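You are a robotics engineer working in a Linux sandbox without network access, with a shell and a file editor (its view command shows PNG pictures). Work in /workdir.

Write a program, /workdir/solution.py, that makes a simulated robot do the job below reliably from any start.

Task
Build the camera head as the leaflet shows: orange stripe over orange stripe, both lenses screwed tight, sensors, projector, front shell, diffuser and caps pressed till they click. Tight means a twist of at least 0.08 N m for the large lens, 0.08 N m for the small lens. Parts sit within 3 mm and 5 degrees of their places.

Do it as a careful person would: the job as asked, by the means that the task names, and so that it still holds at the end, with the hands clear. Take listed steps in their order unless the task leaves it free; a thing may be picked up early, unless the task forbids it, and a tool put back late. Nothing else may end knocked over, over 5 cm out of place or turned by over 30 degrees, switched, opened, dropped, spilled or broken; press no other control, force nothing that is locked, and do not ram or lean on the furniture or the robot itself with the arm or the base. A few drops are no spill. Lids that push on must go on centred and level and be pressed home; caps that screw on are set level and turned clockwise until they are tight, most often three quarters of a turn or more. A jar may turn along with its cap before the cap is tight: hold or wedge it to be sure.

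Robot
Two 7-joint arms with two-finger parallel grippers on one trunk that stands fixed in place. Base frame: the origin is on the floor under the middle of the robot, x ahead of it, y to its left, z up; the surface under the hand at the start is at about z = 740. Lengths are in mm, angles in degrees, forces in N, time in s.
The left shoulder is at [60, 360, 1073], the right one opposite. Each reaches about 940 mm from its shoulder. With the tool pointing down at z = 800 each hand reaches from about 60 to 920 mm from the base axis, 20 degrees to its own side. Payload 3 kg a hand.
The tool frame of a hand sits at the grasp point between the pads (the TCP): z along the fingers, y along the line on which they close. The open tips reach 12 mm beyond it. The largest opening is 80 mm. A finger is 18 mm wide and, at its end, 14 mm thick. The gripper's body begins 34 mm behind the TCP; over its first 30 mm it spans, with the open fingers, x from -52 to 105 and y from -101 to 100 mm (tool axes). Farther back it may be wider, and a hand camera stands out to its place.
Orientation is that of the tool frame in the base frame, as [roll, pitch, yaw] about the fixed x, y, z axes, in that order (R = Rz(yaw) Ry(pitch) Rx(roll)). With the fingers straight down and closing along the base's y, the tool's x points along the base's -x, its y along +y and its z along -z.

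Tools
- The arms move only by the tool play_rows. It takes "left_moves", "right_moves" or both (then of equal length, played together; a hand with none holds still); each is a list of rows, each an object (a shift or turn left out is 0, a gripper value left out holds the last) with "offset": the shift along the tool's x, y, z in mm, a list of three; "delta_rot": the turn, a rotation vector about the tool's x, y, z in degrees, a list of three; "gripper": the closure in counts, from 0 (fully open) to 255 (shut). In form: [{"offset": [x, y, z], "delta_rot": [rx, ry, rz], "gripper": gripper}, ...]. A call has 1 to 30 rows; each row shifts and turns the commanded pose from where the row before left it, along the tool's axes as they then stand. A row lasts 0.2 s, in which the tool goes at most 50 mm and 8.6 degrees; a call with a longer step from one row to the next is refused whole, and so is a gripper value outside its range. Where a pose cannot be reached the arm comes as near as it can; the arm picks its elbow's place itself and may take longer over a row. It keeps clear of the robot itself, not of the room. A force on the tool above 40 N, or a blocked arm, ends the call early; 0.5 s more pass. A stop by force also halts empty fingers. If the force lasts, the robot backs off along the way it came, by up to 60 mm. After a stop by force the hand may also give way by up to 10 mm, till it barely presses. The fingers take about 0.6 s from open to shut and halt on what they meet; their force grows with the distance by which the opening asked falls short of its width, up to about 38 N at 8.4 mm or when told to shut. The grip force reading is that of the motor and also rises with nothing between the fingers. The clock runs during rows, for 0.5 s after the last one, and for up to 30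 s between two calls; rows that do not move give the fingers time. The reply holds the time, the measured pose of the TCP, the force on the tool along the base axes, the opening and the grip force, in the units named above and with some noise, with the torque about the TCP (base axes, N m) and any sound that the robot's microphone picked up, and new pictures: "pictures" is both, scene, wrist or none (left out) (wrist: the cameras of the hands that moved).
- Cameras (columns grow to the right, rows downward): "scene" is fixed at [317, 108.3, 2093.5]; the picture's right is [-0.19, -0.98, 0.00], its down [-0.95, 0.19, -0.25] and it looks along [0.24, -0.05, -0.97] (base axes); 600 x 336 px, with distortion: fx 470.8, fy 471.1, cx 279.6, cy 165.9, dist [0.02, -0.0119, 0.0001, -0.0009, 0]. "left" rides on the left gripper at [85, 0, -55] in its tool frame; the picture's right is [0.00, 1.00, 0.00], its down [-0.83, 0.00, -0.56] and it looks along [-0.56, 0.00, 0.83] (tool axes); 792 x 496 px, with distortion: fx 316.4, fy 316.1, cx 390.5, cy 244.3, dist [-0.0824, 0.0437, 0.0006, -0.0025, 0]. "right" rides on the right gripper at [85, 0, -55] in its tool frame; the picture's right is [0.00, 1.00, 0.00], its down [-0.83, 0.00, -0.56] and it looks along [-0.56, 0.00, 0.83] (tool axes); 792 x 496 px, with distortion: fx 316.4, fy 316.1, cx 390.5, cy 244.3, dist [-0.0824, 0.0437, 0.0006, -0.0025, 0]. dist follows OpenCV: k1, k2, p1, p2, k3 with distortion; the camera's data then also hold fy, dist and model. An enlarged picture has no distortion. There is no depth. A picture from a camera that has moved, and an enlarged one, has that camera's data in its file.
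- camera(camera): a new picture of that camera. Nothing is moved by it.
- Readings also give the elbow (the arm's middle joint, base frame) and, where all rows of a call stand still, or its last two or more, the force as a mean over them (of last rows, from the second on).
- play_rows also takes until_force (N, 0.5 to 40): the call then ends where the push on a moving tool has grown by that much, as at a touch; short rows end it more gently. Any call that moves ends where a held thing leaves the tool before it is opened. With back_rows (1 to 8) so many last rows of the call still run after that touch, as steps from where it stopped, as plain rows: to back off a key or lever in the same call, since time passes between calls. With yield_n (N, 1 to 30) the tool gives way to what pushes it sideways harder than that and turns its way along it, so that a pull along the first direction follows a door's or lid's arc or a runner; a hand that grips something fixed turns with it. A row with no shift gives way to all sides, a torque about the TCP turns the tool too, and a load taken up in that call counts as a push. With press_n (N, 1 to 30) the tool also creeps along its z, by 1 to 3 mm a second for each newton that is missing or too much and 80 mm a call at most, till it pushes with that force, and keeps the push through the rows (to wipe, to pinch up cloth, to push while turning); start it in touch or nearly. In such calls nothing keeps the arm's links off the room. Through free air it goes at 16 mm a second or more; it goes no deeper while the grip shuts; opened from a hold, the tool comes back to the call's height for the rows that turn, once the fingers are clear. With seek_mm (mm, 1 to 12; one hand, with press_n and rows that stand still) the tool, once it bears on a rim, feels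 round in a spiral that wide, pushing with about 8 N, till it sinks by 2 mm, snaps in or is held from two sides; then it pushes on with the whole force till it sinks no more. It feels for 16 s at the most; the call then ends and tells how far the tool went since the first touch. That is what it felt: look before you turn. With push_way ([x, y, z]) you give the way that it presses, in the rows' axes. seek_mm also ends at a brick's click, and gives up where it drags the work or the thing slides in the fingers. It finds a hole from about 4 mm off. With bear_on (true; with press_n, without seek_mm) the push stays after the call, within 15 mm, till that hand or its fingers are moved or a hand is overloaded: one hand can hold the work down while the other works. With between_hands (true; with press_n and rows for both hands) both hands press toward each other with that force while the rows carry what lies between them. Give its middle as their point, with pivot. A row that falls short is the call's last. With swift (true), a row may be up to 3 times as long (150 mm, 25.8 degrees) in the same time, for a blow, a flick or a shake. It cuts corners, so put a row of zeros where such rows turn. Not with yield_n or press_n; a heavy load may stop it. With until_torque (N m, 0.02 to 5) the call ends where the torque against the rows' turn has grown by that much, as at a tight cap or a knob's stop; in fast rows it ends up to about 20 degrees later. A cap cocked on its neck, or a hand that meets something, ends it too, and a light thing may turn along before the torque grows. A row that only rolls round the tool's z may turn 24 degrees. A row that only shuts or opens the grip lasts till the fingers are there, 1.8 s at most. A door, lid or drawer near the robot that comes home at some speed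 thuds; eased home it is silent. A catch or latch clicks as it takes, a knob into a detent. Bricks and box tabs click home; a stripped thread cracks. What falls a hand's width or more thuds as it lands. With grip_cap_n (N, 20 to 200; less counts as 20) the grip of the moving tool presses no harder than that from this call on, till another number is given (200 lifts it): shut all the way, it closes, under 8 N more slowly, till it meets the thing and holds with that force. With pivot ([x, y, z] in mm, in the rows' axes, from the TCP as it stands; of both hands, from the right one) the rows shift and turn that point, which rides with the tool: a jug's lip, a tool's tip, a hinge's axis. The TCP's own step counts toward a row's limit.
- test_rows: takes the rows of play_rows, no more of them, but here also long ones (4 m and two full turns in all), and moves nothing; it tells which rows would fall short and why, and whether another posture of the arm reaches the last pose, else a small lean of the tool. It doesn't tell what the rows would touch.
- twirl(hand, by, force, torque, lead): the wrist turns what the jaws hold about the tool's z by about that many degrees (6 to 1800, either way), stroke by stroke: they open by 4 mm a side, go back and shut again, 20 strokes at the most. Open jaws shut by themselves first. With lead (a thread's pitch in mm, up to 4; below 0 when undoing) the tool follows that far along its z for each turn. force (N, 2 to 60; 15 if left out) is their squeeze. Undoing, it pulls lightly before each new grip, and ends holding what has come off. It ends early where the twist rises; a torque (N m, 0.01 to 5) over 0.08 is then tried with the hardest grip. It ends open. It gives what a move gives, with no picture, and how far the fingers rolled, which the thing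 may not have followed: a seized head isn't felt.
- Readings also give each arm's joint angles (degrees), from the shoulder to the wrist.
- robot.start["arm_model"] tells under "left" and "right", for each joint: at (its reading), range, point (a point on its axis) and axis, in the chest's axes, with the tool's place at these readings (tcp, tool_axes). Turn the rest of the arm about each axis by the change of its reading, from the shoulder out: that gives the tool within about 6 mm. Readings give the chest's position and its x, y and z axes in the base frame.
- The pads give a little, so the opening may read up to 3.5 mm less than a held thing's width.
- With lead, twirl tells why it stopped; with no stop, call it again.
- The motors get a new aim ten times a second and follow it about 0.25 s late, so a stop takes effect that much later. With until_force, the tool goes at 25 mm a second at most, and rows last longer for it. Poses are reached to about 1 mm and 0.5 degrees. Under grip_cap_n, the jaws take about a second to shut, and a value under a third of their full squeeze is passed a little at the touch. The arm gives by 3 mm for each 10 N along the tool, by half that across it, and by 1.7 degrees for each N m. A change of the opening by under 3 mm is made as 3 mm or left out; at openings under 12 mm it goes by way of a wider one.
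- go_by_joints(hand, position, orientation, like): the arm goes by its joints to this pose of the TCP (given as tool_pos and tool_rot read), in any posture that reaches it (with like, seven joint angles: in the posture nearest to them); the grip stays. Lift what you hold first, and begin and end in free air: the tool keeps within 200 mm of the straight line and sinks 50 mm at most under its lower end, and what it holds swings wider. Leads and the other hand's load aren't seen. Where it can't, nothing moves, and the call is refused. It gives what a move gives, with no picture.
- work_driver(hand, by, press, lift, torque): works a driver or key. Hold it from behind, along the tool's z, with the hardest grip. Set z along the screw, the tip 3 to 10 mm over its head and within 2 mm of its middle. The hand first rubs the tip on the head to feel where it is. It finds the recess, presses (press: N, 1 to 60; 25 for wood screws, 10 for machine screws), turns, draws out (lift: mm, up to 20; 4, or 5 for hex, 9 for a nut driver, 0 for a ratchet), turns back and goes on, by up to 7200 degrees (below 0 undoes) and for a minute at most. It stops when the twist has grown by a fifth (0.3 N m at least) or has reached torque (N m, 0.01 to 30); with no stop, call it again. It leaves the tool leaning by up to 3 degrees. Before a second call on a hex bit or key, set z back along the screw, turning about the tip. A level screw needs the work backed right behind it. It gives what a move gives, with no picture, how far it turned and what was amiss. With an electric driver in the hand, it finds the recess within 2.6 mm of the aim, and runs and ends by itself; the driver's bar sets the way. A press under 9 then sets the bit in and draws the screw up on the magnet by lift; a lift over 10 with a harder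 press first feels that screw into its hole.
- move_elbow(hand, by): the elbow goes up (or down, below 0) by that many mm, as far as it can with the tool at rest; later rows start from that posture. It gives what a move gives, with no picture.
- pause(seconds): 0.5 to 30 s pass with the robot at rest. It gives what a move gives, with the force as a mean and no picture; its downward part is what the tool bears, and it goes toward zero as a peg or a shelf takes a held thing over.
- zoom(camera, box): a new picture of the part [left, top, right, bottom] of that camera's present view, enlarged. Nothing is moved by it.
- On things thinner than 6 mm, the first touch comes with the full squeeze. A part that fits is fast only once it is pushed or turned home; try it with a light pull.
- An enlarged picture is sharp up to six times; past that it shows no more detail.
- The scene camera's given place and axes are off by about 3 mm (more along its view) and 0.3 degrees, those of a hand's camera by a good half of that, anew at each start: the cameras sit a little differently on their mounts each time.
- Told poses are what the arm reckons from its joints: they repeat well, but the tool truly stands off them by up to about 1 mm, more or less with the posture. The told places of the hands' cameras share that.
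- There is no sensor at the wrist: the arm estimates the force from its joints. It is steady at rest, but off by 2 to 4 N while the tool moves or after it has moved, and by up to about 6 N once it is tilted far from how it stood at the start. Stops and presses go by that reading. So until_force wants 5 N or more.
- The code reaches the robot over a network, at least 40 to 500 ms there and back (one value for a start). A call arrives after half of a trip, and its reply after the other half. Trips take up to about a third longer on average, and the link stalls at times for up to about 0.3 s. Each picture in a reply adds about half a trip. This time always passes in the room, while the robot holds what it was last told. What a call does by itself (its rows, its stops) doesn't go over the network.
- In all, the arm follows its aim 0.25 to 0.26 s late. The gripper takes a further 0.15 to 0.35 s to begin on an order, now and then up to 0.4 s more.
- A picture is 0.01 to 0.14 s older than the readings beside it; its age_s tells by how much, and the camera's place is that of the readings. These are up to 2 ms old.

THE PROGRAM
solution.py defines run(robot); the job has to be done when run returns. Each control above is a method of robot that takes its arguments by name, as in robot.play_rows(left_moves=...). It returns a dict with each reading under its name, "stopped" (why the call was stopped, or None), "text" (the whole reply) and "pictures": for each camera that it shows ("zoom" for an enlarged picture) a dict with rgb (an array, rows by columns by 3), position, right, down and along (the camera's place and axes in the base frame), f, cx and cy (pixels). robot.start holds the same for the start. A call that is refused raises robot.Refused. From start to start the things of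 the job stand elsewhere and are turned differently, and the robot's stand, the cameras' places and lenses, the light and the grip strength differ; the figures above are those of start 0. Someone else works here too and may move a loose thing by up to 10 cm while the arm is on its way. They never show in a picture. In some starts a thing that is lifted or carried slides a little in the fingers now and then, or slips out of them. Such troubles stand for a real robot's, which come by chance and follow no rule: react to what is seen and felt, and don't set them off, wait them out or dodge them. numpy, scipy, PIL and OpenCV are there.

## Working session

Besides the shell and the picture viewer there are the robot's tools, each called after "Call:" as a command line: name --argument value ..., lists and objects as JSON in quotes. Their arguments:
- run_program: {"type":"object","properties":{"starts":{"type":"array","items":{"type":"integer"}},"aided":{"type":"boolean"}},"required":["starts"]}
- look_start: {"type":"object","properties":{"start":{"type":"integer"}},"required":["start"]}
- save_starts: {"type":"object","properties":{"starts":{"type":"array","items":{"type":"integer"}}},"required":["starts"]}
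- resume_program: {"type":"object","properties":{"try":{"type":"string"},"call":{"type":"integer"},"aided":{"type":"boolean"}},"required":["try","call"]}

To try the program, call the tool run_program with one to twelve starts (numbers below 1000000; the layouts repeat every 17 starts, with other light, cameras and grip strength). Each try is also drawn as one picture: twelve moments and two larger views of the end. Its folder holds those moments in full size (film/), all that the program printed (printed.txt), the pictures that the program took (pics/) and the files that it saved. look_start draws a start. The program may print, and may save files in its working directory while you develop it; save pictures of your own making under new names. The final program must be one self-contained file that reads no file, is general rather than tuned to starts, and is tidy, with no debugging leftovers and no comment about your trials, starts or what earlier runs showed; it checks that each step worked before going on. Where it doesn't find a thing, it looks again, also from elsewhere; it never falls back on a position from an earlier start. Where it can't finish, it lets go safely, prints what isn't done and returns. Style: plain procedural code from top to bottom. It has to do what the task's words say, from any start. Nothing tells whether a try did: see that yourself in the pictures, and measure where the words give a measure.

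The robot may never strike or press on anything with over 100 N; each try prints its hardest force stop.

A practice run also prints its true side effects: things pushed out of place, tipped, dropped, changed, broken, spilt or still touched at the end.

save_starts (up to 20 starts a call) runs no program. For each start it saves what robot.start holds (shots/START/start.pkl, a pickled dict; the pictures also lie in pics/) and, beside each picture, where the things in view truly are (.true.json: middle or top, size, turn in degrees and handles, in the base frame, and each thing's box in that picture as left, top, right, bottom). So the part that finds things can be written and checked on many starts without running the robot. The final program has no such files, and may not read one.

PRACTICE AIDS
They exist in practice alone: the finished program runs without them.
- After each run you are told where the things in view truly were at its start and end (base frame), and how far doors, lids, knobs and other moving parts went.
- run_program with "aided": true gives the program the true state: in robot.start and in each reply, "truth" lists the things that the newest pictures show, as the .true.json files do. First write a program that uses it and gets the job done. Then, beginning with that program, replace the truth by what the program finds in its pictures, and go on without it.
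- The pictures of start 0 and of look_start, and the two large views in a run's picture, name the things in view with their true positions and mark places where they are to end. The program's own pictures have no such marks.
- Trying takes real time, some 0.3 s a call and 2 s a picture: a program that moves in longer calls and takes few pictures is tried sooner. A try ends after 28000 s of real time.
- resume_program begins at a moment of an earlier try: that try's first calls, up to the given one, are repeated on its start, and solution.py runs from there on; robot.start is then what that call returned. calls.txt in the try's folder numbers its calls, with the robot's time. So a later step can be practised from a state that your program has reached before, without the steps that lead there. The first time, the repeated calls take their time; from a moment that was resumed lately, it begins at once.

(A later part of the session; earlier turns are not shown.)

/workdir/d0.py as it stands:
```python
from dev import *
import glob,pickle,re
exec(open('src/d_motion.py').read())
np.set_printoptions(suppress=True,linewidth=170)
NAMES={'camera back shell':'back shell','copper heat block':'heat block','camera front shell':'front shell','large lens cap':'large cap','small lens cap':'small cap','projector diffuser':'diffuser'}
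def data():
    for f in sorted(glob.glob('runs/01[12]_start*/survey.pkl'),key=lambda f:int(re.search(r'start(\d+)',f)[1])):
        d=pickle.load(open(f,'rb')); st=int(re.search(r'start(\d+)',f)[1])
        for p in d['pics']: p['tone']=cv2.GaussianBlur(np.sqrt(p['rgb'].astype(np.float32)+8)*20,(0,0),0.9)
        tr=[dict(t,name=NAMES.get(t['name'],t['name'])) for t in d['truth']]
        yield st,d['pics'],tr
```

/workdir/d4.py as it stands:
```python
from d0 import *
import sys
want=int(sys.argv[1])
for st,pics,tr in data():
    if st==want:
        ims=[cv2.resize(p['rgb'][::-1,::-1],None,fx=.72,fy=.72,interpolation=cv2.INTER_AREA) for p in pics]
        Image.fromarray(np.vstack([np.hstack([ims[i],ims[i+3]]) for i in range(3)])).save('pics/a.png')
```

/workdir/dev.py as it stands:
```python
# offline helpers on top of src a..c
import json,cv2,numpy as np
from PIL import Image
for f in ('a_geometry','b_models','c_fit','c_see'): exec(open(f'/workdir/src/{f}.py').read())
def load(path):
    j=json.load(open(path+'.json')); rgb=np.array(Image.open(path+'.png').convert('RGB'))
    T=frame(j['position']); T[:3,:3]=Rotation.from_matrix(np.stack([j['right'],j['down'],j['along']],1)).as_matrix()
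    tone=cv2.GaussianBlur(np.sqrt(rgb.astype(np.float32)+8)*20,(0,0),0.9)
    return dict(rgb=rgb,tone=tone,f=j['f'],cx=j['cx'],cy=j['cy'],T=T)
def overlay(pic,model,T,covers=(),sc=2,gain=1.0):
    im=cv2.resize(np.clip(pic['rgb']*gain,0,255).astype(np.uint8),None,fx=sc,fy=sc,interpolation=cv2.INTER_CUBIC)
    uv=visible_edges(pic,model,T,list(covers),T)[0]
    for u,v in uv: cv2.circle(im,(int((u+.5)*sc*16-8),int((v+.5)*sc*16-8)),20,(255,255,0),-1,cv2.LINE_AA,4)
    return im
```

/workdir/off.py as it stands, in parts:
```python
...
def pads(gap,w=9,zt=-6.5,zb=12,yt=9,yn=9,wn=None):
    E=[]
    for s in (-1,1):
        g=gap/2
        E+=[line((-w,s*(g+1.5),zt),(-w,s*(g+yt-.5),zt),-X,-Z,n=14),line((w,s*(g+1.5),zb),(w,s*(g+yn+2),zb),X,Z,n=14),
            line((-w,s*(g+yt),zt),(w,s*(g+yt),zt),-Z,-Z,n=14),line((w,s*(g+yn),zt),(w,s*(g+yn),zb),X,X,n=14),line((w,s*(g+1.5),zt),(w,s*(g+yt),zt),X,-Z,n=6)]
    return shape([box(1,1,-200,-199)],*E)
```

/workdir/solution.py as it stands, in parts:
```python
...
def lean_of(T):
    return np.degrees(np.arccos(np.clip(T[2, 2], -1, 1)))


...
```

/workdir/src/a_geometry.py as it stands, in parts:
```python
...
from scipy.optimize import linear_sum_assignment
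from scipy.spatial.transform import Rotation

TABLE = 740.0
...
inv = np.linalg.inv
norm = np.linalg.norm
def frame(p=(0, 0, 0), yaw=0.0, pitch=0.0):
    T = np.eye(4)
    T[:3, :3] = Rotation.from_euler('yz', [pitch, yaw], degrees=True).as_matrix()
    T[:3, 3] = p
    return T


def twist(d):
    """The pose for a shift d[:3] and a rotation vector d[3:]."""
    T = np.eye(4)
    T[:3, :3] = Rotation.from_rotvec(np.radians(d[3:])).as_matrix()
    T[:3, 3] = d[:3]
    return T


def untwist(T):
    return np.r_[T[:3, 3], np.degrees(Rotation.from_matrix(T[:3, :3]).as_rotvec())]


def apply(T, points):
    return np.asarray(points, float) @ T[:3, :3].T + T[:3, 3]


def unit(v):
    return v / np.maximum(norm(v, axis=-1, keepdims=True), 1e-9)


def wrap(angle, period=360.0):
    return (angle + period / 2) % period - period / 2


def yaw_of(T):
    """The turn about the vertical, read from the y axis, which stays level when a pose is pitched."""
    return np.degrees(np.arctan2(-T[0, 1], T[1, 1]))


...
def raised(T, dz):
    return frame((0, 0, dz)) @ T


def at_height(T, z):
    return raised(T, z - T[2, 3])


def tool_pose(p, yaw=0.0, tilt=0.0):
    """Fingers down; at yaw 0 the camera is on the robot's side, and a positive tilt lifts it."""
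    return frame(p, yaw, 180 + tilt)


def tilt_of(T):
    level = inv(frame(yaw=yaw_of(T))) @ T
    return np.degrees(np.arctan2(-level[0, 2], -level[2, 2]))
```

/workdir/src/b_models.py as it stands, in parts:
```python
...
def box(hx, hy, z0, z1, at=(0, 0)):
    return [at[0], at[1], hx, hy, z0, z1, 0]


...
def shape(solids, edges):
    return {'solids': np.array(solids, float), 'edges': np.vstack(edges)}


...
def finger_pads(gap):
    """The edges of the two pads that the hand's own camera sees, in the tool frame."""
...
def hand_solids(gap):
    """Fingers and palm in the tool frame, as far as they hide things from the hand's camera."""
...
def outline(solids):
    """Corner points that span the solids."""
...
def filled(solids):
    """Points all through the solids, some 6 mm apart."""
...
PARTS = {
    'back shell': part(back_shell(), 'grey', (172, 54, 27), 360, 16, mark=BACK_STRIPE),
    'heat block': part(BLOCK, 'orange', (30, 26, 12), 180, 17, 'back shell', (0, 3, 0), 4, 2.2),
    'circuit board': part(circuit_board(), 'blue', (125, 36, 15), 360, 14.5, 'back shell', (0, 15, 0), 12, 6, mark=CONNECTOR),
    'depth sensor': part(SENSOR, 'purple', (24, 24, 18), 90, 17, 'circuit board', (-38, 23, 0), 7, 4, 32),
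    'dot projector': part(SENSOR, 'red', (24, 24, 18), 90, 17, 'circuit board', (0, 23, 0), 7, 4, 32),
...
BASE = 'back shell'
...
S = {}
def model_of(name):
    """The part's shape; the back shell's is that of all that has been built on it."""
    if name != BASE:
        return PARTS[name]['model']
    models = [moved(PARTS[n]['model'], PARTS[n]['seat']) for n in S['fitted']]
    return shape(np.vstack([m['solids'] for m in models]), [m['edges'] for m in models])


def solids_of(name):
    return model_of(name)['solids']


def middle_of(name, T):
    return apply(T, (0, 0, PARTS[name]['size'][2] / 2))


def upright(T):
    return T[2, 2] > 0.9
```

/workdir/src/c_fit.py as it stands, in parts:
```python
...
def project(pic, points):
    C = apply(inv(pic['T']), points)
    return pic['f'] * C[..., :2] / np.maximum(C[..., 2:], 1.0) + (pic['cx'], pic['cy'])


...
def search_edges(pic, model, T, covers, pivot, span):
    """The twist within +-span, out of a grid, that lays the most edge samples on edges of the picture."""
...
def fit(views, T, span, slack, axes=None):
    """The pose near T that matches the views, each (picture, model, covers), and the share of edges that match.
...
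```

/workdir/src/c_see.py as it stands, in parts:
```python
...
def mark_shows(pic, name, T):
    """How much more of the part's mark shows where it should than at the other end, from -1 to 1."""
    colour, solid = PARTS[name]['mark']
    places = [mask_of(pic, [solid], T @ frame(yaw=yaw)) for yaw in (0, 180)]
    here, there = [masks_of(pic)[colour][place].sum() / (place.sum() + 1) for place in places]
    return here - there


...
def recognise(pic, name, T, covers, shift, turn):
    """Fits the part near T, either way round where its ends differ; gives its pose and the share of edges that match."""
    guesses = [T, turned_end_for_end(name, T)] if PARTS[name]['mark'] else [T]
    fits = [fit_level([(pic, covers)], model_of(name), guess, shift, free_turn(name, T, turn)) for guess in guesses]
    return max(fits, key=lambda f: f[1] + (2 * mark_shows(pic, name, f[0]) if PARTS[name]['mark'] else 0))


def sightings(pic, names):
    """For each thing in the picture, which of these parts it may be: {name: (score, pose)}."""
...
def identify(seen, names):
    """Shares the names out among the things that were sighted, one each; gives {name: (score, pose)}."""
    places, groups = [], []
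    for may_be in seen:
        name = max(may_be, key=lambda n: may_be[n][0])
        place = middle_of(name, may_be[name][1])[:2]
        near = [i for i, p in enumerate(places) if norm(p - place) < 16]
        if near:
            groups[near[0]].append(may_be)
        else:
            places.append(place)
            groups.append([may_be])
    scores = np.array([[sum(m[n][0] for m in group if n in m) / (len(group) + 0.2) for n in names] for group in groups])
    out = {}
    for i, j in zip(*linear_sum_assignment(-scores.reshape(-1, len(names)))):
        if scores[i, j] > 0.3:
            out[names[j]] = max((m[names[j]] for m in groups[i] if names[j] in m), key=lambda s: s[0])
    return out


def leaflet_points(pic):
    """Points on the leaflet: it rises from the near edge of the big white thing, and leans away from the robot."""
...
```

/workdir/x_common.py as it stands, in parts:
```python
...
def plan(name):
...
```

```bash
cd /workdir && python3 - <<'E'
s=open('src/c_see.py').read()
s=s.replace("""            out[names[j]] = max((m[names[j]] for m in groups[i] if names[j] in m), key=lambda s: s[0])
""","""            poses = [m[names[j]] for m in groups[i] if names[j] in m]
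            stands = sum(score * (1 if upright(T) else -0.8) for score, T in poses) > 0
            out[names[j]] = max((p for p in poses if upright(p[1]) == stands), key=lambda p: p[0])
""")
open('src/c_see.py','w').write(s)
E
cat > src/d_motion.py <<'E'


# ---------------------------------------------------------------- the arms and the room that they have

HANDS = ('left', 'right')
SIDE = {'left': 1, 'right': -1}
MOUNT = frame((85, 0, -55), 0, -np.degrees(np.arctan2(85, 125))) @ frame(yaw=90)
BODY = np.array([box(21, 101, -100, -34), box(78.5, 42, -100, -34, (26.5, 0)), box(55, 65, -250, -100)], float)
GIVE = 0.3  # mm per N along the tool


def other(hand):
    return 'right' if hand == 'left' else 'left'


def reading(hand, key):
    return S['reply'][f'{hand}_{key}']


def measured(hand):
    T = frame(reading(hand, 'tool_pos'))
    T[:3, :3] = Rotation.from_euler('xyz', reading(hand, 'tool_rot'), degrees=True).as_matrix()
    return T


def bearing(hand, T):
    d = T[:3, 3] - S['shoulder'][hand]
    return np.degrees(np.arctan2(d[1], d[0]))


def wrist_turn(hand, T):
    """The tool's yaw against the arm's bearing, counted from the middle of the last joint's range."""
    return wrap(yaw_of(T) - bearing(hand, T) + 45 * SIDE[hand])


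def stretch(hand, T):
    """How far the wrist is from the shoulder at this pose of the tool; the straight arm spans 719 mm."""
    axis = T[:3, 2]
    d = T[:3, 3] - 207 * axis - S['shoulder'][hand]
    return norm(d - 88 * unit(d - axis * (d @ axis)))


def in_reach(hand, T, spare=0.0):
    return 260 < stretch(hand, T) < 708 - spare and abs(wrist_turn(hand, T)) < 156 - spare


def drawn_in(hand, T, distance):
    return frame(-distance * frame(yaw=bearing(hand, T))[:3, 0]) @ T


def obstacles(*but):
    """Points in all that stands on the table."""
    return np.vstack([S['leaflet']] + [apply(T, filled(solids_of(name))) for name, T in S['at'].items() if name not in but])


def distance(points, solids, T):
    """The least distance of the points from the solids at the pose T, up to 40 mm."""
    points = apply(inv(T), points)
    middle = np.c_[solids[:, :2], solids[:, 4:6].mean(1)]
    half = np.c_[solids[:, 2:4], np.ptp(solids[:, 4:6], axis=1) / 2]
    points = points[((points > (middle - half).min(0) - 40) & (points < (middle + half).max(0) + 40)).all(1)]
    return norm(np.maximum(np.abs(points[:, None] - middle) - half, 0), axis=2).min(initial=40)


def room(T, gap, points):
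    """How far the fingers stay from the points, or the hand's body, less a margin, from these and the table."""
    above_table = apply(T, outline(BODY))[:, 2].min() - TABLE
    return min(distance(points, hand_solids(gap)[1:], T), distance(points, BODY, T) - 4, above_table - 4)


# ---------------------------------------------------------------- moving


def counts(gap):
    return int(np.clip(round(255 * (1 - gap / 80)), 0, 255))


def play(hand, rows, **options):
    """Plays the rows; tells whether they ran to their end."""
    for i in range(0, len(rows), 30):
        S['reply'] = S['robot'].play_rows(**{f'{hand}_moves': rows[i:i + 30]}, **options)
        S['clicked'] |= 'snap' in S['reply']['text'] or 'click' in S['reply']['text']
        if S['reply']['stopped']:
            log('stopped', S['reply']['stopped'], quiet='until_force' in options)
            return False
    return True


def set_gap(hand, gap):
    play(hand, [{'gripper': counts(gap)}])


def between(hand, a, b, step):
    """Poses from a to b on a straight line, turning the way that the wrist allows; b alone if the two are the same."""
    turn = wrist_turn(hand, b) + bearing(hand, b) - wrist_turn(hand, a) - bearing(hand, a)
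    rest = untwist(inv(frame(yaw=turn) @ a) @ b)[3:]
    n = int(max(1, np.ceil(norm(b[:3, 3] - a[:3, 3]) / step), np.ceil((abs(turn) + norm(rest)) / 8.4)))
    poses = []
    for s in np.arange(1, n + 1) / n:
        T = frame(yaw=s * turn) @ a @ twist(np.r_[0, 0, 0, s * rest])
        T[:3, 3] = a[:3, 3] + s * (b[:3, 3] - a[:3, 3])
        poses.append(T)
    return poses


def path(hand, stops, step):
    return [stops[0]] + [T for a, b in zip(stops, stops[1:]) for T in between(hand, a, b, step)]


def move(hand, *targets, step=40.0, **options):
    """Goes through the targets in straight lines; tells whether nothing stopped it."""
    poses = path(hand, [S['aim'][hand], *targets], step)
    steps = [untwist(inv(a) @ b) for a, b in zip(poses, poses[1:])]
    done = play(hand, [{'offset': d[:3].tolist(), 'delta_rot': d[3:].tolist()} for d in steps], **options)
    S['aim'][hand] = poses[-1] if done else measured(hand)
    return done


def go(hand, *targets, step=40.0):
    """A move through free air that comes to rest at each target; tells whether it got there.

    Rows count from the pose that was last commanded, which readings show only with some scatter; so the aim is
    drawn a part of the way toward the reading, and all the way if the hand ends wide of it."""
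    for _ in range(2):
        if not move(hand, *[T for T in targets for _ in range(2)], step=step):
            return False
        error = untwist(inv(targets[-1]) @ measured(hand))
        wide = max(norm(error[:3]), 2 * norm(error[3:]))
        S['aim'][hand] = targets[-1] @ twist(error * (1 if wide > 1.8 else 0.3))
        if wide <= 1.8:
            return True
        log('wide', hand, error.round(1), round(stretch(hand, targets[-1])), round(wrist_turn(hand, targets[-1])), quiet=wide < 4)
        targets = targets[-1:]
    return wide < 4


def lower(hand, T, step):
    """Goes straight down to T, or till it touches something; gives how far above T it ends."""
    if not move(hand, T, step=step, until_force=8):
        S['aim'][hand] = at_height(T, measured(hand)[2, 3])
    return measured(hand)[2, 3] - T[2, 3]


def route(hand, goal):
    """Stops on a way to the goal, up, across and down, that keeps the hand and its load clear and within reach."""
    start, points, gap = S['aim'][hand], obstacles(), reading(hand, 'finger_gap')
    load = (solids_of(S['held'][0]), S['held'][1]) if S['held'] else None
    lowest = max(start[2, 3], goal[2, 3])
    if norm(start[:2, 3] - goal[:2, 3]) > 100:
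        lowest = max(lowest, TABLE + 55 + (norm(load[1][:3, 3]) if load else 70))
    best = None
    for z, pull in itertools.product(lowest + np.arange(0, 240, 15), (0, 120)):
        a, b = at_height(start, z), at_height(goal, z)
        stops = [a, *[drawn_in(hand, T, pull) for T in (a, b) if pull and T[0, 3] > 600], b]
        poses = path(hand, stops, 20)
        clear = min(min(room(T, gap, points), distance(points, load[0], T @ load[1]) if load else 40) for T in poses)
        merit = min(clear, 12) - max(0, max(stretch(hand, T) for T in poses) - 712)
        if best is None or merit > best[0] + 1:
            best = merit, stops
        if merit >= 12:
            break
    log('route', round(best[0], 1), quiet=best[0] > 6)
    stops = [start, *best[1], goal]
    return [b for a, b in zip(stops, stops[1:]) if norm(untwist(inv(a) @ b)) > 1] or [goal]


def travel(hand, goal):
    """Clears the other hand out of the way, then goes to the goal; tells whether it got there."""
    park(other(hand))
    S['parked'].discard(hand)
    return go(hand, *route(hand, goal), goal, step=30 if S['held'] else 45)


def park(hand):
    if hand not in S['parked']:
        go(hand, *route(hand, tool_pose((380, 440 * SIDE[hand], TABLE + 230))), step=45)
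        S['parked'].add(hand)


# ---------------------------------------------------------------- the hand cameras


def snap(hand, points=None):
    """A picture without distortion, enlarged on the points if some are given."""
    lens_data = S['robot'].start['pictures'][hand]
    size = np.array(lens_data['rgb'].shape[1::-1], float)
    low, high = np.zeros(2), size
    tool = measured(hand)
    if points is not None:
        uv = np.clip(project(dict(lens_data, T=tool @ S['mount'][hand]), points), 0, size)
        half = size * np.clip((np.ptp(uv, axis=0) / size).max() * 0.53, 1 / 12, 0.5)
        middle = np.clip((uv.max(0) + uv.min(0)) / 2, half, size - half)
        low, high = middle - half, middle + half
    picture = S['robot'].zoom(camera=hand, box=[int(v) for v in np.r_[low, high]])['pictures']['zoom']
    axes = np.stack([picture['right'], picture['down'], picture['along']], 1)
    tool[:3, :3] = Rotation.from_matrix(axes @ MOUNT[:3, :3].T).as_matrix()
    tone = cv2.GaussianBlur(np.sqrt(picture['rgb'].astype(np.float32) + 8) * 20, (0, 0), 0.9)
    return {'rgb': picture['rgb'], 'tone': tone, 'f': picture['f'], 'cx': picture['cx'], 'cy': picture['cy'],
            'T': tool @ S['mount'][hand], 'tool': tool, 'fingers': (hand_solids(reading(hand, 'finger_gap')), tool)}


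def calibrate(hand):
    """Finds how the camera sits on its mount from where it sees the finger pads at two openings."""
    views = []
    for gap in (72, 14):
        set_gap(hand, gap)
        gap = reading(hand, 'finger_gap')
        pic = snap(hand, apply(measured(hand), outline([box(16, gap / 2 + 18, -8, 14)])))
        views.append((dict(pic, T=MOUNT), finger_pads(gap), []))
    guess = twist(search_edges(*views[0][:2], frame(), [], frame(), np.array([6.0, 6, 6, 0, 0, 0])))
    T, matched = fit(views, guess, np.zeros(6), (4, 4, 4, 0.15, 0.15, 0.15), guess @ frame(MOUNT[:3, 3]))
    S['mount'][hand] = inv(T) @ MOUNT
    log('calibrated', hand, round(matched, 2), (S['mount'][hand][:3, 3] - MOUNT[:3, 3]).round(2))
    return matched > 0.75
E
cat > src/e_find.py <<'E'


# ---------------------------------------------------------------- looking for the parts, and measuring them

VIEWPOINTS = [(690, 200), (550, 330), (400, 200), (690, -200), (550, -330), (400, -200),
              (560, -60), (700, -420), (330, -400), (300, 60), (700, 420), (330, 400), (740, 30)]


def look_down(x, y):
    """A wide picture of the table from about 300 mm above this place."""
    hand = 'left' if y > 0 else 'right'
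    T = tool_pose((x + 72, y, TABLE + 260), 0, 12)
    while stretch(hand, T) > 700:
        T = drawn_in(hand, T, 15)
    set_gap(hand, 0)
    travel(hand, T)
    return snap(hand)


def find(names, first=(), least=1):
    """Looks from more and more places till these parts are found, and from the first places at least."""
    known = [name for name in S['at'] if name not in names]
    seen, found = [], {}
    for count, (x, y) in enumerate([*first, *VIEWPOINTS], 1):
        pic = look_down(x, y)
        if count <= least:
            S['leaflet'] = np.unique(np.vstack([S['leaflet'], leaflet_points(pic)]).round(), axis=0)
        for may_be in sightings(pic, names):
            name = max(may_be, key=may_be.get)
            place = middle_of(name, may_be[name][1])[None]
            if all(distance(place, solids_of(n), S['at'][n]) > 6 for n in known):
                seen.append(may_be)
        found = identify(seen, names)
        if count >= least and all(name in found and found[name][0] > 0.72 - 0.03 * count for name in names):
            break
    for name, (score, T) in found.items():
        S['at'][name] = T
        S['lost'].discard(name)
        log('found', name, round(score, 2), T, quiet=len(names) > 5)
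    return len(found) == len(names)


def find_again(name):
    """Looks for a part that is not where it was, first around that place."""
    near = [S['at'][name][:2, 3] + shift for shift in ((-70, 0), (-30, 130), (-30, -130))] if name in S['at'] else []
    return find([name], near, 0)


def around(name, T, margin):
    """Corner points of a box that holds the part with a margin."""
    corners = outline(solids_of(name))
    low, high = corners.min(0) - (margin, margin, margin / 3), corners.max(0) + (margin, margin, margin / 3)
    return apply(T, list(itertools.product(*zip(low, high))))


def covers(pic, but):
    """All that may hide the named part in the picture."""
    out = [pic['fingers']] + [(solids_of(name), T) for name, T in S['at'].items() if name != but]
    if S['held'] and S['held'][0] != but:
        out.append((solids_of(S['held'][0]), pic['tool'] @ S['held'][1]))
    return out


def inspect(hand, name):
    """Takes a close picture of a part and measures its place; gives the view, or None if the part is not there."""
    pic = snap(hand, around(name, S['at'][name], 12))
    view = pic, covers(pic, name)
    T, matched = recognise(pic, name, S['at'][name], view[1], 8, 7)
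    log('inspect', name, round(matched, 2), T, untwist(inv(S['at'][name]) @ T).round(1))
    if matched < 0.55:
        S['lost'].add(name)
        return None
    S['at'][name] = T
    return view


def open_views(hand, T, gap, shifts):
    """Those of the tool's poses, shifted level from T along and across its camera's side, that it can take."""
    points, axes = obstacles(), frame(yaw=yaw_of(T))[:3, :2]
    poses = [frame(axes @ shift) @ T for shift in shifts]
    return [P for P in poses if in_reach(hand, P) and room(P, gap, points) > 8]


def check_stripe():
    """Looks at the back shell's long sides till its stripe shows, which tells its ends apart."""
    for yaw, hand, height in itertools.product((90, -90), HANDS, (110, 160)):
        T = S['at'][BASE] @ tool_pose((0, 0, height), yaw) @ frame((45, 0, 0))
        if in_reach(hand, T, 10) and room(T, 0, obstacles()) > 12:
            set_gap(hand, 0)
            view = travel(hand, T) and inspect(hand, BASE)
            log('stripe', view and round(mark_shows(view[0], BASE, S['at'][BASE]), 2))
            if not view:
                return False
            if mark_shows(view[0], BASE, S['at'][BASE]) > 0.015:
                return True
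    return False


def seen_in_hand(hand):
    """The held part's pose in the tool frame as the camera sees it, or None."""
    name, held = S['held']
    pic = snap(hand, around(name, measured(hand) @ held, 8))
    T, matched = fit([(pic, model_of(name), [pic['fingers']])], pic['tool'] @ held,
                     (5, 0, 5, 0, 9, 0), (5, 0.3, 5, 0.3, 9, 0.3), pic['tool'])
    log('in hand', name, round(matched, 2), untwist(inv(pic['tool']) @ T @ inv(held)).round(2))
    return inv(pic['tool']) @ T if matched > 0.55 else None
E
cat > src/e_plan.py <<'E'


# ---------------------------------------------------------------- choosing grips and places

TILTS = (0, 8, -8, 15, -15, 22, -20, 30, 38)


def opening(name):
    """The part's width between the pads."""
    return PARTS[name]['size'][0 if name == 'heat block' else 1]


def grip(name, yaw, tilt):
    """The tool's pose in the part's frame; a tilted tool stands higher, so that its tips reach no lower."""
    tips = 12 * np.cos(np.radians(tilt)) + 9 * abs(np.sin(np.radians(tilt)))
    return tool_pose((0, 0, PARTS[name]['grip_z'] + max(tips - 12, 0)), yaw, tilt)


def grip_yaws(name):
    return (90, -90) if name == 'heat block' else (0, 180) if PARTS[name]['turn'] else range(0, 360, 15)


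def seat_turns(name):
    """The turns about the vertical with which the part fits its seat."""
    return {0: range(0, 360, 15), 360: (0,)}.get(PARTS[name]['turn'], (0, 180))


def seat_of(name, turn=0):
    return S['at'][BASE] @ PARTS[name]['seat'] @ frame(yaw=turn)


def let_go_height(name):
    """The circuit board is let go on its pins just above its seat, where the fingers still clear the walls."""
    return 3.3 if name == 'circuit board' else 0.0


def strain(hand, T, gap, points, least):
    """How awkward the pose is; infinite if it is out of reach or leaves the hand less than the least room."""
    if not in_reach(hand, T, 4) or not in_reach(hand, raised(T, 50), 4):
        return np.inf
    clear = room(T, gap, points)
    if clear < least:
        return np.inf
    return (max(stretch(hand, T) - 660, 0) / 2 + max(abs(wrist_turn(hand, T)) - 120, 0) / 2 + abs(wrist_turn(hand, T)) / 30
            + abs(tilt_of(T)) + 3 * max(least + 7 - clear, 0))


def best_seat(hand, name, G, points):
    """The least strain with which the hand brings the part to its seat with this grip, and the part's turn there."""
    options = [(np.inf, 0)]
    for turn in seat_turns(name):
        T = raised(seat_of(name, turn), let_go_height(name)) @ G
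        across = abs(wrap(yaw_of(T) - yaw_of(S['at'][BASE]), 180))
        if PARTS[name]['turn'] or across < 38:
            cost = strain(hand, T, opening(name) + 8, points, 0.1 if PARTS[name]['turn'] else 2)
            options.append((cost + (0 if PARTS[name]['turn'] else across / 6), turn))
    return min(options)


def direct_plan(name, T, points):
    """The best (cost, hand, grip) that takes the part from the pose T to its seat."""
    best = np.inf, None, None
    for tilt in TILTS[:1 if 'lens' in name else 3 if PARTS[name]['push'] else 6]:
        for hand, yaw in itertools.product(HANDS, grip_yaws(name)):
            G = grip(name, yaw, tilt)
            cost = strain(hand, T @ G, opening(name) + 12, points, 3) + change(hand, T @ G)
            if cost < best[0]:
                cost += best_seat(hand, name, G, points)[0]
                best = min(best, (cost, hand, G), key=lambda plan: plan[0])
    return best


def change(hand, T):
    """A small price on turning the hand or taking the other one, so that plans stay as they are."""
    return 6 if hand in S['parked'] else min(abs(wrap(yaw_of(T) - yaw_of(S['aim'][hand]))) / 10, 5)


def serves_all_seats(T):
    return all(any(in_reach(hand, T @ tool_pose((x, 0, 40), yaw), 25) for hand in HANDS for yaw in (0, 180)) for x in (-78, 78))


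def free_place(hand, name, G, points):
    """A pose on the table where the hand can set the part down, and from where it can then be fitted; or None."""
    reach = norm(outline(solids_of(name))[:, :2], axis=1).max()
    grid = np.array([(x, y, TABLE) for x in range(400, 740, 20) for y in range(-300, 301, 20)], float)
    clear = KDTree(points[:, :2]).query(grid[:, :2])[0] - reach
    near = S['aim'][hand][:2, 3] if name == BASE else (S['at'][BASE][:2, 3] + (520, 0)) / 2
    order = np.argsort(norm(grid[:, :2] - near, axis=1) + 6 * np.maximum(55 - clear, 0))
    best = np.inf, None
    for k, i in enumerate(order[clear[order] > (-25 if reach > 60 else 15)][:120:3]):
        for yaw in yaw_of(S['aim'][hand] @ inv(G)) + np.array([0, 25, -25, 60, -60, 90, -90, 135, -135, 180]):
            T = frame(grid[i], yaw)
            cost = strain(hand, T @ G, opening(name) + 12, points, 5) + 2 * k
            if cost < best[0] and distance(points, solids_of(name), T) > 15:
                cost += (0 if serves_all_seats(T) else np.inf) if name == BASE else direct_plan(name, T, points)[0]
                best = min(best, (cost, T), key=lambda option: option[0])
        if best[0] < 2 * k + 45:
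            break
    return best[1]


def fetching_plan(name, points):
    """The best (cost, hand, grip) that just lifts the part, to set it down in a better place."""
    yaws = grip_yaws(name) if PARTS[name]['turn'] != 90 else (0, 90, 180, 270)
    plans = []
    for hand, yaw, tilt in itertools.product(HANDS, yaws, TILTS):
        T = S['at'][name] @ grip(name, yaw, tilt)
        plans.append((strain(hand, T, opening(name) + 12, points, 3) + change(hand, T), hand, grip(name, yaw, tilt)))
    return min(plans, key=lambda plan: plan[0])


def best_stand(hand, name, G, points):
    """The least strain with which the hand stands a lens on the front shell's top, and the lens's pose there."""
    options = [(np.inf, None)]
    for x, y, yaw in itertools.product((-18.5, 18.5), (-12, 12), range(0, 360, 10)):
        T = seat_of('front shell') @ frame((x, y, PARTS['front shell']['size'][2]), yaw)
        outward = abs(wrap(yaw_of(T @ G) - bearing(hand, T) - 180))
        if outward < 75:
            options.append((strain(hand, T @ G, opening(name) + 14, points, 3) + outward / 3, T))
    return min(options, key=lambda option: option[0])


def righting_plan(name, points):
    """The best (cost, hand, grip) that takes a lens which lies on its side and stands it up."""
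    plans = []
    for hand, tilt in itertools.product(HANDS, (72, 78, 84, 90)):
        G = tool_pose((-3.5, 0, PARTS[name]['size'][2] - 12), 180, tilt)
        T = S['at'][name] @ G
        cost = strain(hand, T, opening(name) + 12, points, 3) + change(hand, T)
        plans.append((cost + (best_stand(hand, name, G, points)[0] if cost < np.inf else 0), hand, G))
    return min(plans, key=lambda plan: plan[0])


def choose(name):
    """What to do next with the part: ('fit', 'fetch' or 'right', hand, grip), or None."""
    points, T = obstacles(name), S['at'][name]
    if not upright(T):
        plans = [('right', *righting_plan(name, points))]
    elif name == BASE:
        plans = [('fetch', *fetching_plan(name, points))]
    else:
        plans = [('fit', *direct_plan(name, T, points))]
        if plans[0][1] > (np.inf if name in S['fetched'] else 75) or plans[0][1] == np.inf:
            cost, hand, G = fetching_plan(name, points)
            plans.append(('fetch', cost + 60, hand, G))
    aim, cost, hand, G = min(plans, key=lambda plan: plan[1])
    log('plan', name, aim, round(cost, 1), hand, None if G is None else (round(yaw_of(G)), round(tilt_of(G))))
    return (aim, hand, G) if cost < np.inf else None
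E
sed -i 's/^from scipy.spatial.transform import Rotation/from scipy.spatial import KDTree\nfrom scipy.spatial.transform import Rotation/' src/a_geometry.py
cat > p1.py <<'E'
from dev import *
import pickle,time,sys
for f in ('d_motion','e_find','e_plan'): exec(open(f'src/{f}.py').read())
def log(*a,**k): pass
L=pickle.load(open('layouts.pkl','rb'))
st0=pickle.load(open('shots/0/start.pkl','rb'))
sh={h:np.array(st0['chest position'])+st0['arm_model'][h]['point'][0] for h in HANDS}
for st,(at,P) in L.items():
    if len(sys.argv)>1 and str(st) not in sys.argv[1:]: continue
    S.update(at=dict(at),leaflet=P,fitted=[BASE],shoulder=sh,parked=set(HANDS),fetched=set(),held=None,aim={h:tool_pose((380,440*SIDE[h],970)) for h in HANDS})
    if st==16: S['at']['large lens']=frame((658,-104,740))
    out=[]; t0=time.time()
    for name in list(PARTS)[1:]:
        for k in range(4):
            p=choose(name)
            if p is None: out.append(f'{name}:NONE'); break
            aim,hand,G=p; pts=obstacles(name); T=S['at'][name]@G; S['aim'][hand]=T
            if aim=='fit':
                c,turn=best_seat(hand,name,G,pts); c0=strain(hand,T,opening(name)+12,pts,3)
                if abs(tilt_of(G))>1 or c0>25 or c>35: out.append(f'{name}:{hand[0]} t{tilt_of(G):.0f} {c0:.0f}+{c:.0f}')
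                break
            if aim=='fetch':
                N=free_place(hand,name,G,pts); S['fetched'].add(name)
                out.append(f'{name}:fetch {hand[0]} t{tilt_of(G):.0f} r{room(T,opening(name)+12,pts):.0f}'+(' NOPLACE' if N is None else f'>{N[0,3]:.0f},{N[1,3]:.0f}'))
                if N is None: break
            else:
                c,N=best_stand(hand,name,G,pts); out.append(f'{name}:right {hand[0]} t{tilt_of(G):.0f} out{wrap(yaw_of(N@G)-bearing(hand,N)-180):.0f} w{wrist_turn(hand,N@G):.0f}')
            S['at'][name]=N
        del S['at'][name]; S['fitted'].append(name)
    print(st,f'{time.time()-t0:.0f}s',' | '.join(out))
E
python3 p1.py
```

```text
0 2s heat block:l t-8 11+12 | second bumper:l t8 8+47 | small lens:right r t72 out73 w-152 | small cap:r t-8 8+30
1 1s depth sensor:NONE | second bumper:NONE | large cap:r t-8 9+15
2 1s heat block:l t15 39+22 | first bumper:r t-0 44+15
3 1s small cap:r t-8 8+16
4 2s depth sensor:l t-8 38+10 | dot projector:NONE | colour sensor:fetch l t-20 r11>520,-80 | second bumper:fetch r t38 r4>520,-60 | small cap:r t-8 9+14
5 1s depth sensor:r t-8 9+10 | dot projector:l t-8 9+12 | small lens:right r t90 out-24 w110
6 1s dot projector:l t-8 19+13 | colour sensor:l t-8 12+22 | large lens:r t-0 33+1
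7 1s depth sensor:fetch r t-0 r8>480,-60 | dot projector:NONE | colour sensor:l t-8 14+13 | second bumper:l t-8 10+43
9 2s dot projector:l t8 28+11 | colour sensor:fetch l t22 r28>520,-20 | front shell:fetch r t-0 r36>460,-40 | second bumper:fetch l t-0 r17>520,0 | small lens:right r t84 out-24 w111 | small cap:r t-8 24+13
10 1s circuit board:NONE | dot projector:l t8 28+12 | small lens:NONE | large cap:NONE
11 1s dot projector:l t-8 19+18 | colour sensor:l t-8 11+27
12 1s circuit board:fetch l t-0 r36>460,80 | colour sensor:fetch l t-0 r36>600,-20 | large cap:r t-8 24+12
13 1s colour sensor:fetch l t-20 r11>520,-60 | second bumper:l t-0 1+37 | small cap:r t-8 8+13
14 1s front shell:fetch r t-0 r36>460,-140
15 1s dot projector:l t-8 10+11 | large cap:r t-8 10+13
16 2s depth sensor:l t-8 11+16 | dot projector:fetch l t-15 r20>600,60 | colour sensor:l t8 9+12 | first bumper:l t-8 10+46 | large lens:fetch r t-15 r9>600,60
```

```bash
cd /workdir && cat > p2.py <<'E'
import sys; sys.argv=['x','99']
exec(open('p1.py').read())
def setup(st,name):
    at,P=L[st]
    S.update(at=dict(at),leaflet=P,fitted=[BASE],shoulder=sh,parked=set(HANDS),fetched=set(),held=None,aim={h:tool_pose((380,440*SIDE[h],970)) for h in HANDS})
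    for n in list(PARTS)[1:]:
        if n==name: break
        del S['at'][n]; S['fitted'].append(n)
for st,name in ((1,'depth sensor'),(1,'second bumper'),(4,'dot projector'),(7,'dot projector'),(10,'circuit board'),(10,'large cap')):
    setup(st,name); T0=S['at'][name]; pts=obstacles(name); lf=S['leaflet']; oth=pts[len(lf):]
    F=lf[lf[:,2]<741]; d=norm(F[:,:2]-T0[:2,3],axis=1)
    print(st,name,T0[:2,3].round(),round(yaw_of(T0)),'nearest foot',F[d.argmin()].round(),round(d.min()))
    rows=[]
    for hand,yaw,tilt in itertools.product(HANDS,(0,90,180,270) if PARTS[name]['turn']==90 else grip_yaws(name),TILTS):
        T=T0@grip(name,yaw,tilt); g=opening(name)+12
        if stretch(hand,T)<725: rows.append((hand[0],yaw,tilt,round(stretch(hand,T)),round(wrist_turn(hand,T)),round(room(T,g,lf)),round(room(T,g,oth))))
    rows.sort(key=lambda r:-min(r[5],r[6],704-r[3],152-abs(r[4])))
    print(rows[:6])
E
python3 p2.py; grep -A16 "start 10$" tab.txt | head -3; python3 d4.py 10
```

```text
1 depth sensor [757.  55.] 59 nearest foot [810.  45. 740.] 54
[('l', 90, 30, 608, -142, 13, 1), ('r', 90, 30, 696, 73, 13, 1), ('l', 270, 0, 681, 38, 5, 0), ('l', 270, -8, 656, 38, 10, 0), ('l', 270, -15, 637, 38, 15, 0), ('l', 90, 22, 621, -142, -3, 2)]
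1 second bumper [833. 353.] 54 nearest foot [855. 300. 740.] 57
[('l', 0, 0, 691, 100, -4, 36), ('l', 0, 8, 707, 100, -4, 36), ('l', 0, -8, 676, 100, -4, 36), ('l', 0, -15, 665, 100, -4, 36), ('l', 0, -20, 657, 100, -4, 31), ('l', 180, 0, 691, -80, -4, 36)]
4 dot projector [847.  95.] 51 nearest foot [850.  75. 740.] 20
[('l', 90, 15, 708, -155, -4, 26), ('l', 90, 22, 692, -155, -4, 20), ('l', 90, 30, 678, -155, -4, 16), ('l', 90, 38, 669, -155, -4, 11), ('l', 270, -15, 708, 25, -4, 18), ('l', 270, -20, 697, 25, -4, 11)]
7 dot projector [859.  83.] 48 nearest foot [886.  15. 740.] 73
[('l', 90, 22, 708, -158, -1, 28), ('l', 90, 30, 694, -158, 14, 19), ('l', 90, 38, 684, -158, 11, 11), ('l', 270, -20, 712, 22, 11, 11), ('l', 90, 15, 723, -158, -4, 34), ('l', 270, -15, 723, 22, 21, 21)]
10 circuit board [476. 217.] -29 nearest foot [821. 165. 740.] 349
[('l', 0, 0, 369, 35, 36, 1), ('l', 180, 0, 369, -145, 36, 1), ('r', 0, 0, 633, -128, 36, 1), ('r', 180, 0, 633, 52, 36, 1), ('l', 0, 8, 394, 35, 36, 0), ('l', 0, 15, 418, 35, 32, 0)]
10 large cap [751.  14.] 0 nearest foot [828.  15. 740.] 77
[('l', 180, 8, 671, -108, 1, 1), ('r', 180, 8, 684, 107, 1, 1), ('l', 165, 8, 669, -123, -1, 0), ('r', 165, 8, 688, 92, -1, 0), ('l', 0, 0, 694, 72, 36, -4), ('l', 0, -8, 671, 72, 30, -4)]
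--- start 10
[650.2, 238.2, 1066.4] [650.3, -181.9, 1067.6] [ 204.5  725.7 1452.9] [-0.1, 0.0, 1072.9]
camera back shell      [662.0, 61.0, 753.0] [172.0, 54.0, 27.0] -96.0 0 [740.0, 767.0] slr
```

View /workdir/pics/a.png

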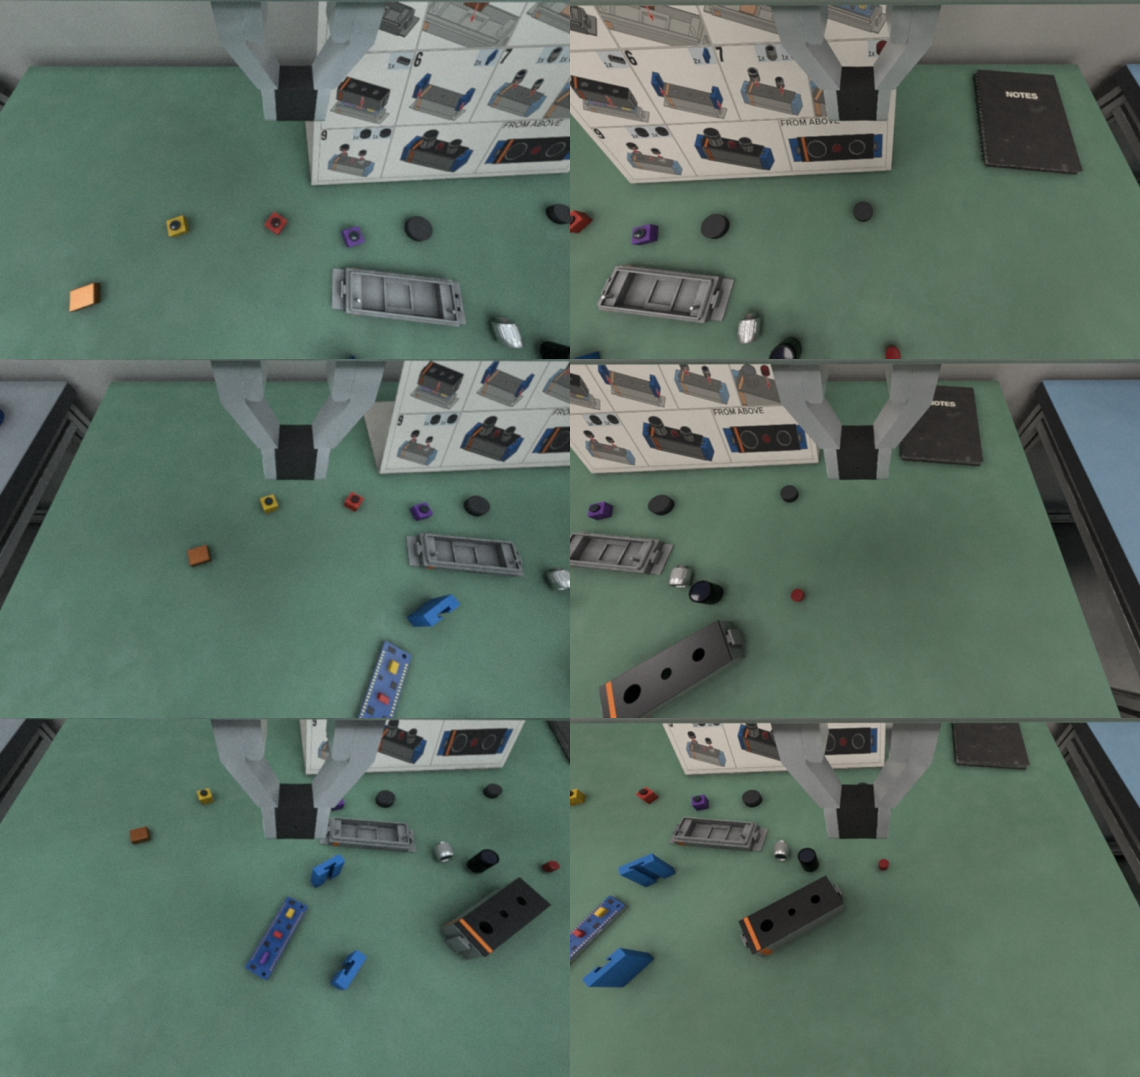

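```bash
cd /workdir && cat > src/z_log.py <<'E'


def log(*items, quiet=False):
    if quiet:
        return
    out = []
    for v in items:
        if isinstance(v, np.ndarray) and v.shape == (4, 4):
            v = f'({v[0, 3]:.1f} {v[1, 3]:.1f} {v[2, 3]:.1f} y{yaw_of(v):.1f}' + (f' lean{lean_of(v):.0f})' if 3 < lean_of(v) < 170 else ')')
        elif isinstance(v, np.ndarray):
            v = '[' + ' '.join(f'{x:g}' for x in v.ravel() + 0.0) + ']'
        out.append(str(v))
    with open('log.txt', 'a') as f:
        f.write(f"{S['reply']['clock']:.0f} " + ' '.join(out) + '\n')
E
cat > x_hand.py <<'E'

import pickle
def run(robot):
    S.update(robot=robot, reply=robot.start, at={}, held=None, fitted=[BASE], clicked=False, leaflet=np.zeros((0,3)), parked=set())
    S['aim'] = {hand: measured(hand) for hand in HANDS}
    S['mount'] = {hand: MOUNT for hand in HANDS}
    S['shoulder'] = {h: np.array(robot.start['chest position']) + robot.start['arm_model'][h]['point'][0] for h in HANDS}
    out = []
    go('left', tool_pose((520, 200, 960), 0, 0))
    V = tool_pose((520, -40, 1060), 90, -56)
    go('right', tool_pose((520, -200, 1060), 60, -20), V)
    set_gap('left', 42); set_gap('right', 80)
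    for yaw, tilt in ((0, 0), (-90, 0), (90, 0), (-180, 0), (-90,-70), (90,-70)):
        T = tool_pose((520, 200, 960), yaw, tilt)
        if tilt: T = tool_pose((520, 150, 960), yaw, abs(tilt)*(1 if yaw>0 else -1))
        ok = go('left', T)
        p = snap('right'); p.pop('tone')
        out.append(dict(p, other=measured('left'), ok=ok))
    r = robot.test_rows(left_moves=[{'offset': [0, 0, 100], 'delta_rot': [0, 30, 0]}, {'offset': [0, 0, 900]}])
    print({k: v for k, v in r.items() if not k.startswith(('left_', 'right_', 'pictures'))})
    r = robot.test_rows(left_moves=[{'offset': [0, 0, 10], 'delta_rot': [0, 3, 0]}])
    print({k: v for k, v in r.items() if not k.startswith(('left_', 'right_', 'pictures'))})
    pickle.dump(out, open('hand.pkl', 'wb'))
E
cat src/[a-d]_*.py src/z_log.py x_hand.py > solution.py; python3 d4.py 4; cp pics/a.png pics/b.png
```

```text
(no output)
```

Call:
run_program --starts '[8]' --aided true

```text
start 8: the program ran to its end; ended at 40 s after 20 calls; force stops 0; side effects: none; picture: runs/015_start8/film.png
truly, at the start (base frame, mm): camera back shell middle [596.0, 39.0, 753.0], turned 40.0 degrees; copper heat block middle [382.0, 126.0, 746.0], turned -35.0 degrees; circuit board middle [576.0, 203.0, 747.0], turned 41.0 degrees; end bumper middle [750.0, -97.0, 762.0], turned -63.0 degrees; end bumper middle [608.0, 312.0, 762.0], turned -77.0 degrees; depth sensor middle [750.0, 54.0, 749.0], turned -116.0 degrees; dot projector middle [692.0, 193.0, 749.0], turned -56.0 degrees; colour sensor middle [729.0, 320.0, 749.0], turned -105.0 degrees; camera front shell middle [475.0, -236.0, 758.0], turned -71.0 degrees; large lens middle [587.0, -89.0, 758.0], turned -100.0 degrees; large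 lens cap middle [694.0, -162.0, 746.0], turned -90.0 degrees; small lens middle [645.0, -169.0, 755.0], turned -99.0 degrees; small lens cap middle [714.0, -215.0, 746.0], turned -158.0 degrees; projector diffuser middle [565.0, -261.0, 747.0], turned -119.0 degrees
truly, at the end (base frame, mm): camera back shell middle [596.0, 39.0, 753.0], turned 40.0 degrees; copper heat block middle [382.0, 126.0, 746.0], turned -35.0 degrees; circuit board middle [576.0, 203.0, 747.0], turned 41.0 degrees; end bumper middle [750.0, -97.0, 762.0], turned -63.0 degrees; end bumper middle [608.0, 312.0, 762.0], turned -77.0 degrees; depth sensor middle [750.0, 54.0, 749.0], turned -116.0 degrees; dot projector middle [692.0, 193.0, 749.0], turned -56.0 degrees; colour sensor middle [729.0, 320.0, 749.0], turned -105.0 degrees; camera front shell middle [475.0, -236.0, 758.0], turned -71.0 degrees; large lens middle [587.0, -89.0, 758.0], turned -100.0 degrees; large lens cap middle [694.0, -162.0, 746.0], turned -90.0 degrees; small lens middle [645.0, -169.0, 755.0], turned -99.0 degrees; small lens cap middle [714.0, -215.0, 746.0], turned -158.0 degrees; projector diffuser middle [565.0, -261.0, 747.0], turned -119.0 degrees; leaflet middle [914.0, -14.0, 873.0], turned -96.0 degrees
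565.0, -261.0, 747.0], 'size': [18.0, 18.0, 15.0], 'yaw': -119.0, 'tilt': 0, 'foot_top_z': [740.0, 755.0]}, {'name': 'leaflet', 'centre': [914.0, -14.0, 873.0], 'size': [420.0, 193.0, 265.0], 'yaw': -96.0, 'tilt': 0, 'foot_top_z': [740.0, 1005.0]}]}
{'stopped': None, 'text': 'every row is in reach', 'every row is in reach': '', 'truth': [{'name': 'camera back shell', 'centre': [596.0, 39.0, 753.0], 'size': [172.0, 54.0, 27.0], 'yaw': 40.0, 'tilt': 0, 'foot_top_z': [740.0, 767.0]}, {'name': 'copper heat block', 'centre': [382.0, 126.0, 746.0], 'size': [30.0, 26.0, 12.0], 'yaw': -35.0, 'tilt': 0, 'foot_top_z': [740.0, 752.0]}, {'name': 'circuit board', 'centre': [576.0, 203.0, 747.0], 'size': [125.0, 36.0, 15.0], 'yaw': 41.0, 'tilt': 0, 'foot_top_z': [740.0, 755.0]}, {'name': 'end bumper', 'centre': [750.0, -97.0, 762.0], 'size': [16.0, 50.0, 44.0], 'yaw': -63.0, 'tilt': 0, 'foot_top_z': [740.0, 784.0]}, {'name': 'end bumper', 'centre': [608.0, 312.0, 762.0], 'size': [16.0, 50.0, 44.0], 'yaw': -77.0, 'tilt': 0, 'foot_top_z': [740.0, 784.0]}, {'name': 'depth sensor', 'centre': [750.0, 54.0, 749.0], 'size': [24.0, 24.0, 18.0], 'yaw': -116.0, 'tilt': 0, 'foot_top_z': [740.0, 758.0]}, {'name': 'dot projector', 'centre': [692.0, 193.0, 749.0], 'size': [24.0, 24.0, 18.0], 'yaw': -56.0, 'tilt': 0, 'foot_top_z': [740.0, 758.0]}, {'name': 'colour sensor', 'centre': [729.0, 320.0, 749.0], 'size': [24.0, 24.0, 18.0], 'yaw': -105.0, 'tilt': 0, 'foot_top_z': [740.0, 758.0]}, {'name': 'camera front shell', 'centre': [475.0, -236.0, 758.0], 'size': [153.0, 54.0, 36.0], 'yaw': -71.0, 'tilt': 0, 'foot_top_z': [740.0, 776.0]}, {'name': 'large lens', 'centre': [587.0, -89.0, 758.0], 'size': [30.0, 30.0, 36.0], 'yaw': -100.0, 'tilt': 0, 'foot_top_z': [740.0, 776.0]}, {'name': 'large lens cap',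 'centre': [694.0, -162.0, 746.0], 'size': [36.0, 36.0, 12.0], 'yaw': -90.0, 'tilt': 0, 'foot_top_z': [740.0, 752.0]}, {'name': 'small lens', 'centre': [645.0, -169.0, 755.0], 'size': [24.0, 24.0, 30.0], 'yaw': -99.0, 'tilt': 0, 'foot_top_z': [740.0, 770.0]}, {'name': 'small lens cap', 'centre': [714.0, -215.0, 746.0], 'size': [30.0, 30.0, 12.0], 'yaw': -158.0, 'tilt': 0, 'foot_top_z': [740.0, 752.0]}, {'name': 'projector diffuser', 'centre': [565.0, -261.0, 747.0], 'size': [18.0, 18.0, 15.0], 'yaw': -119.0, 'tilt': 0, 'foot_top_z': [740.0, 755.0]}, {'name': 'leaflet', 'centre': [914.0, -14.0, 873.0], 'size': [420.0, 193.0, 265.0], 'yaw': -96.0, 'tilt': 0, 'foot_top_z': [740.0, 1005.0]}]}
```

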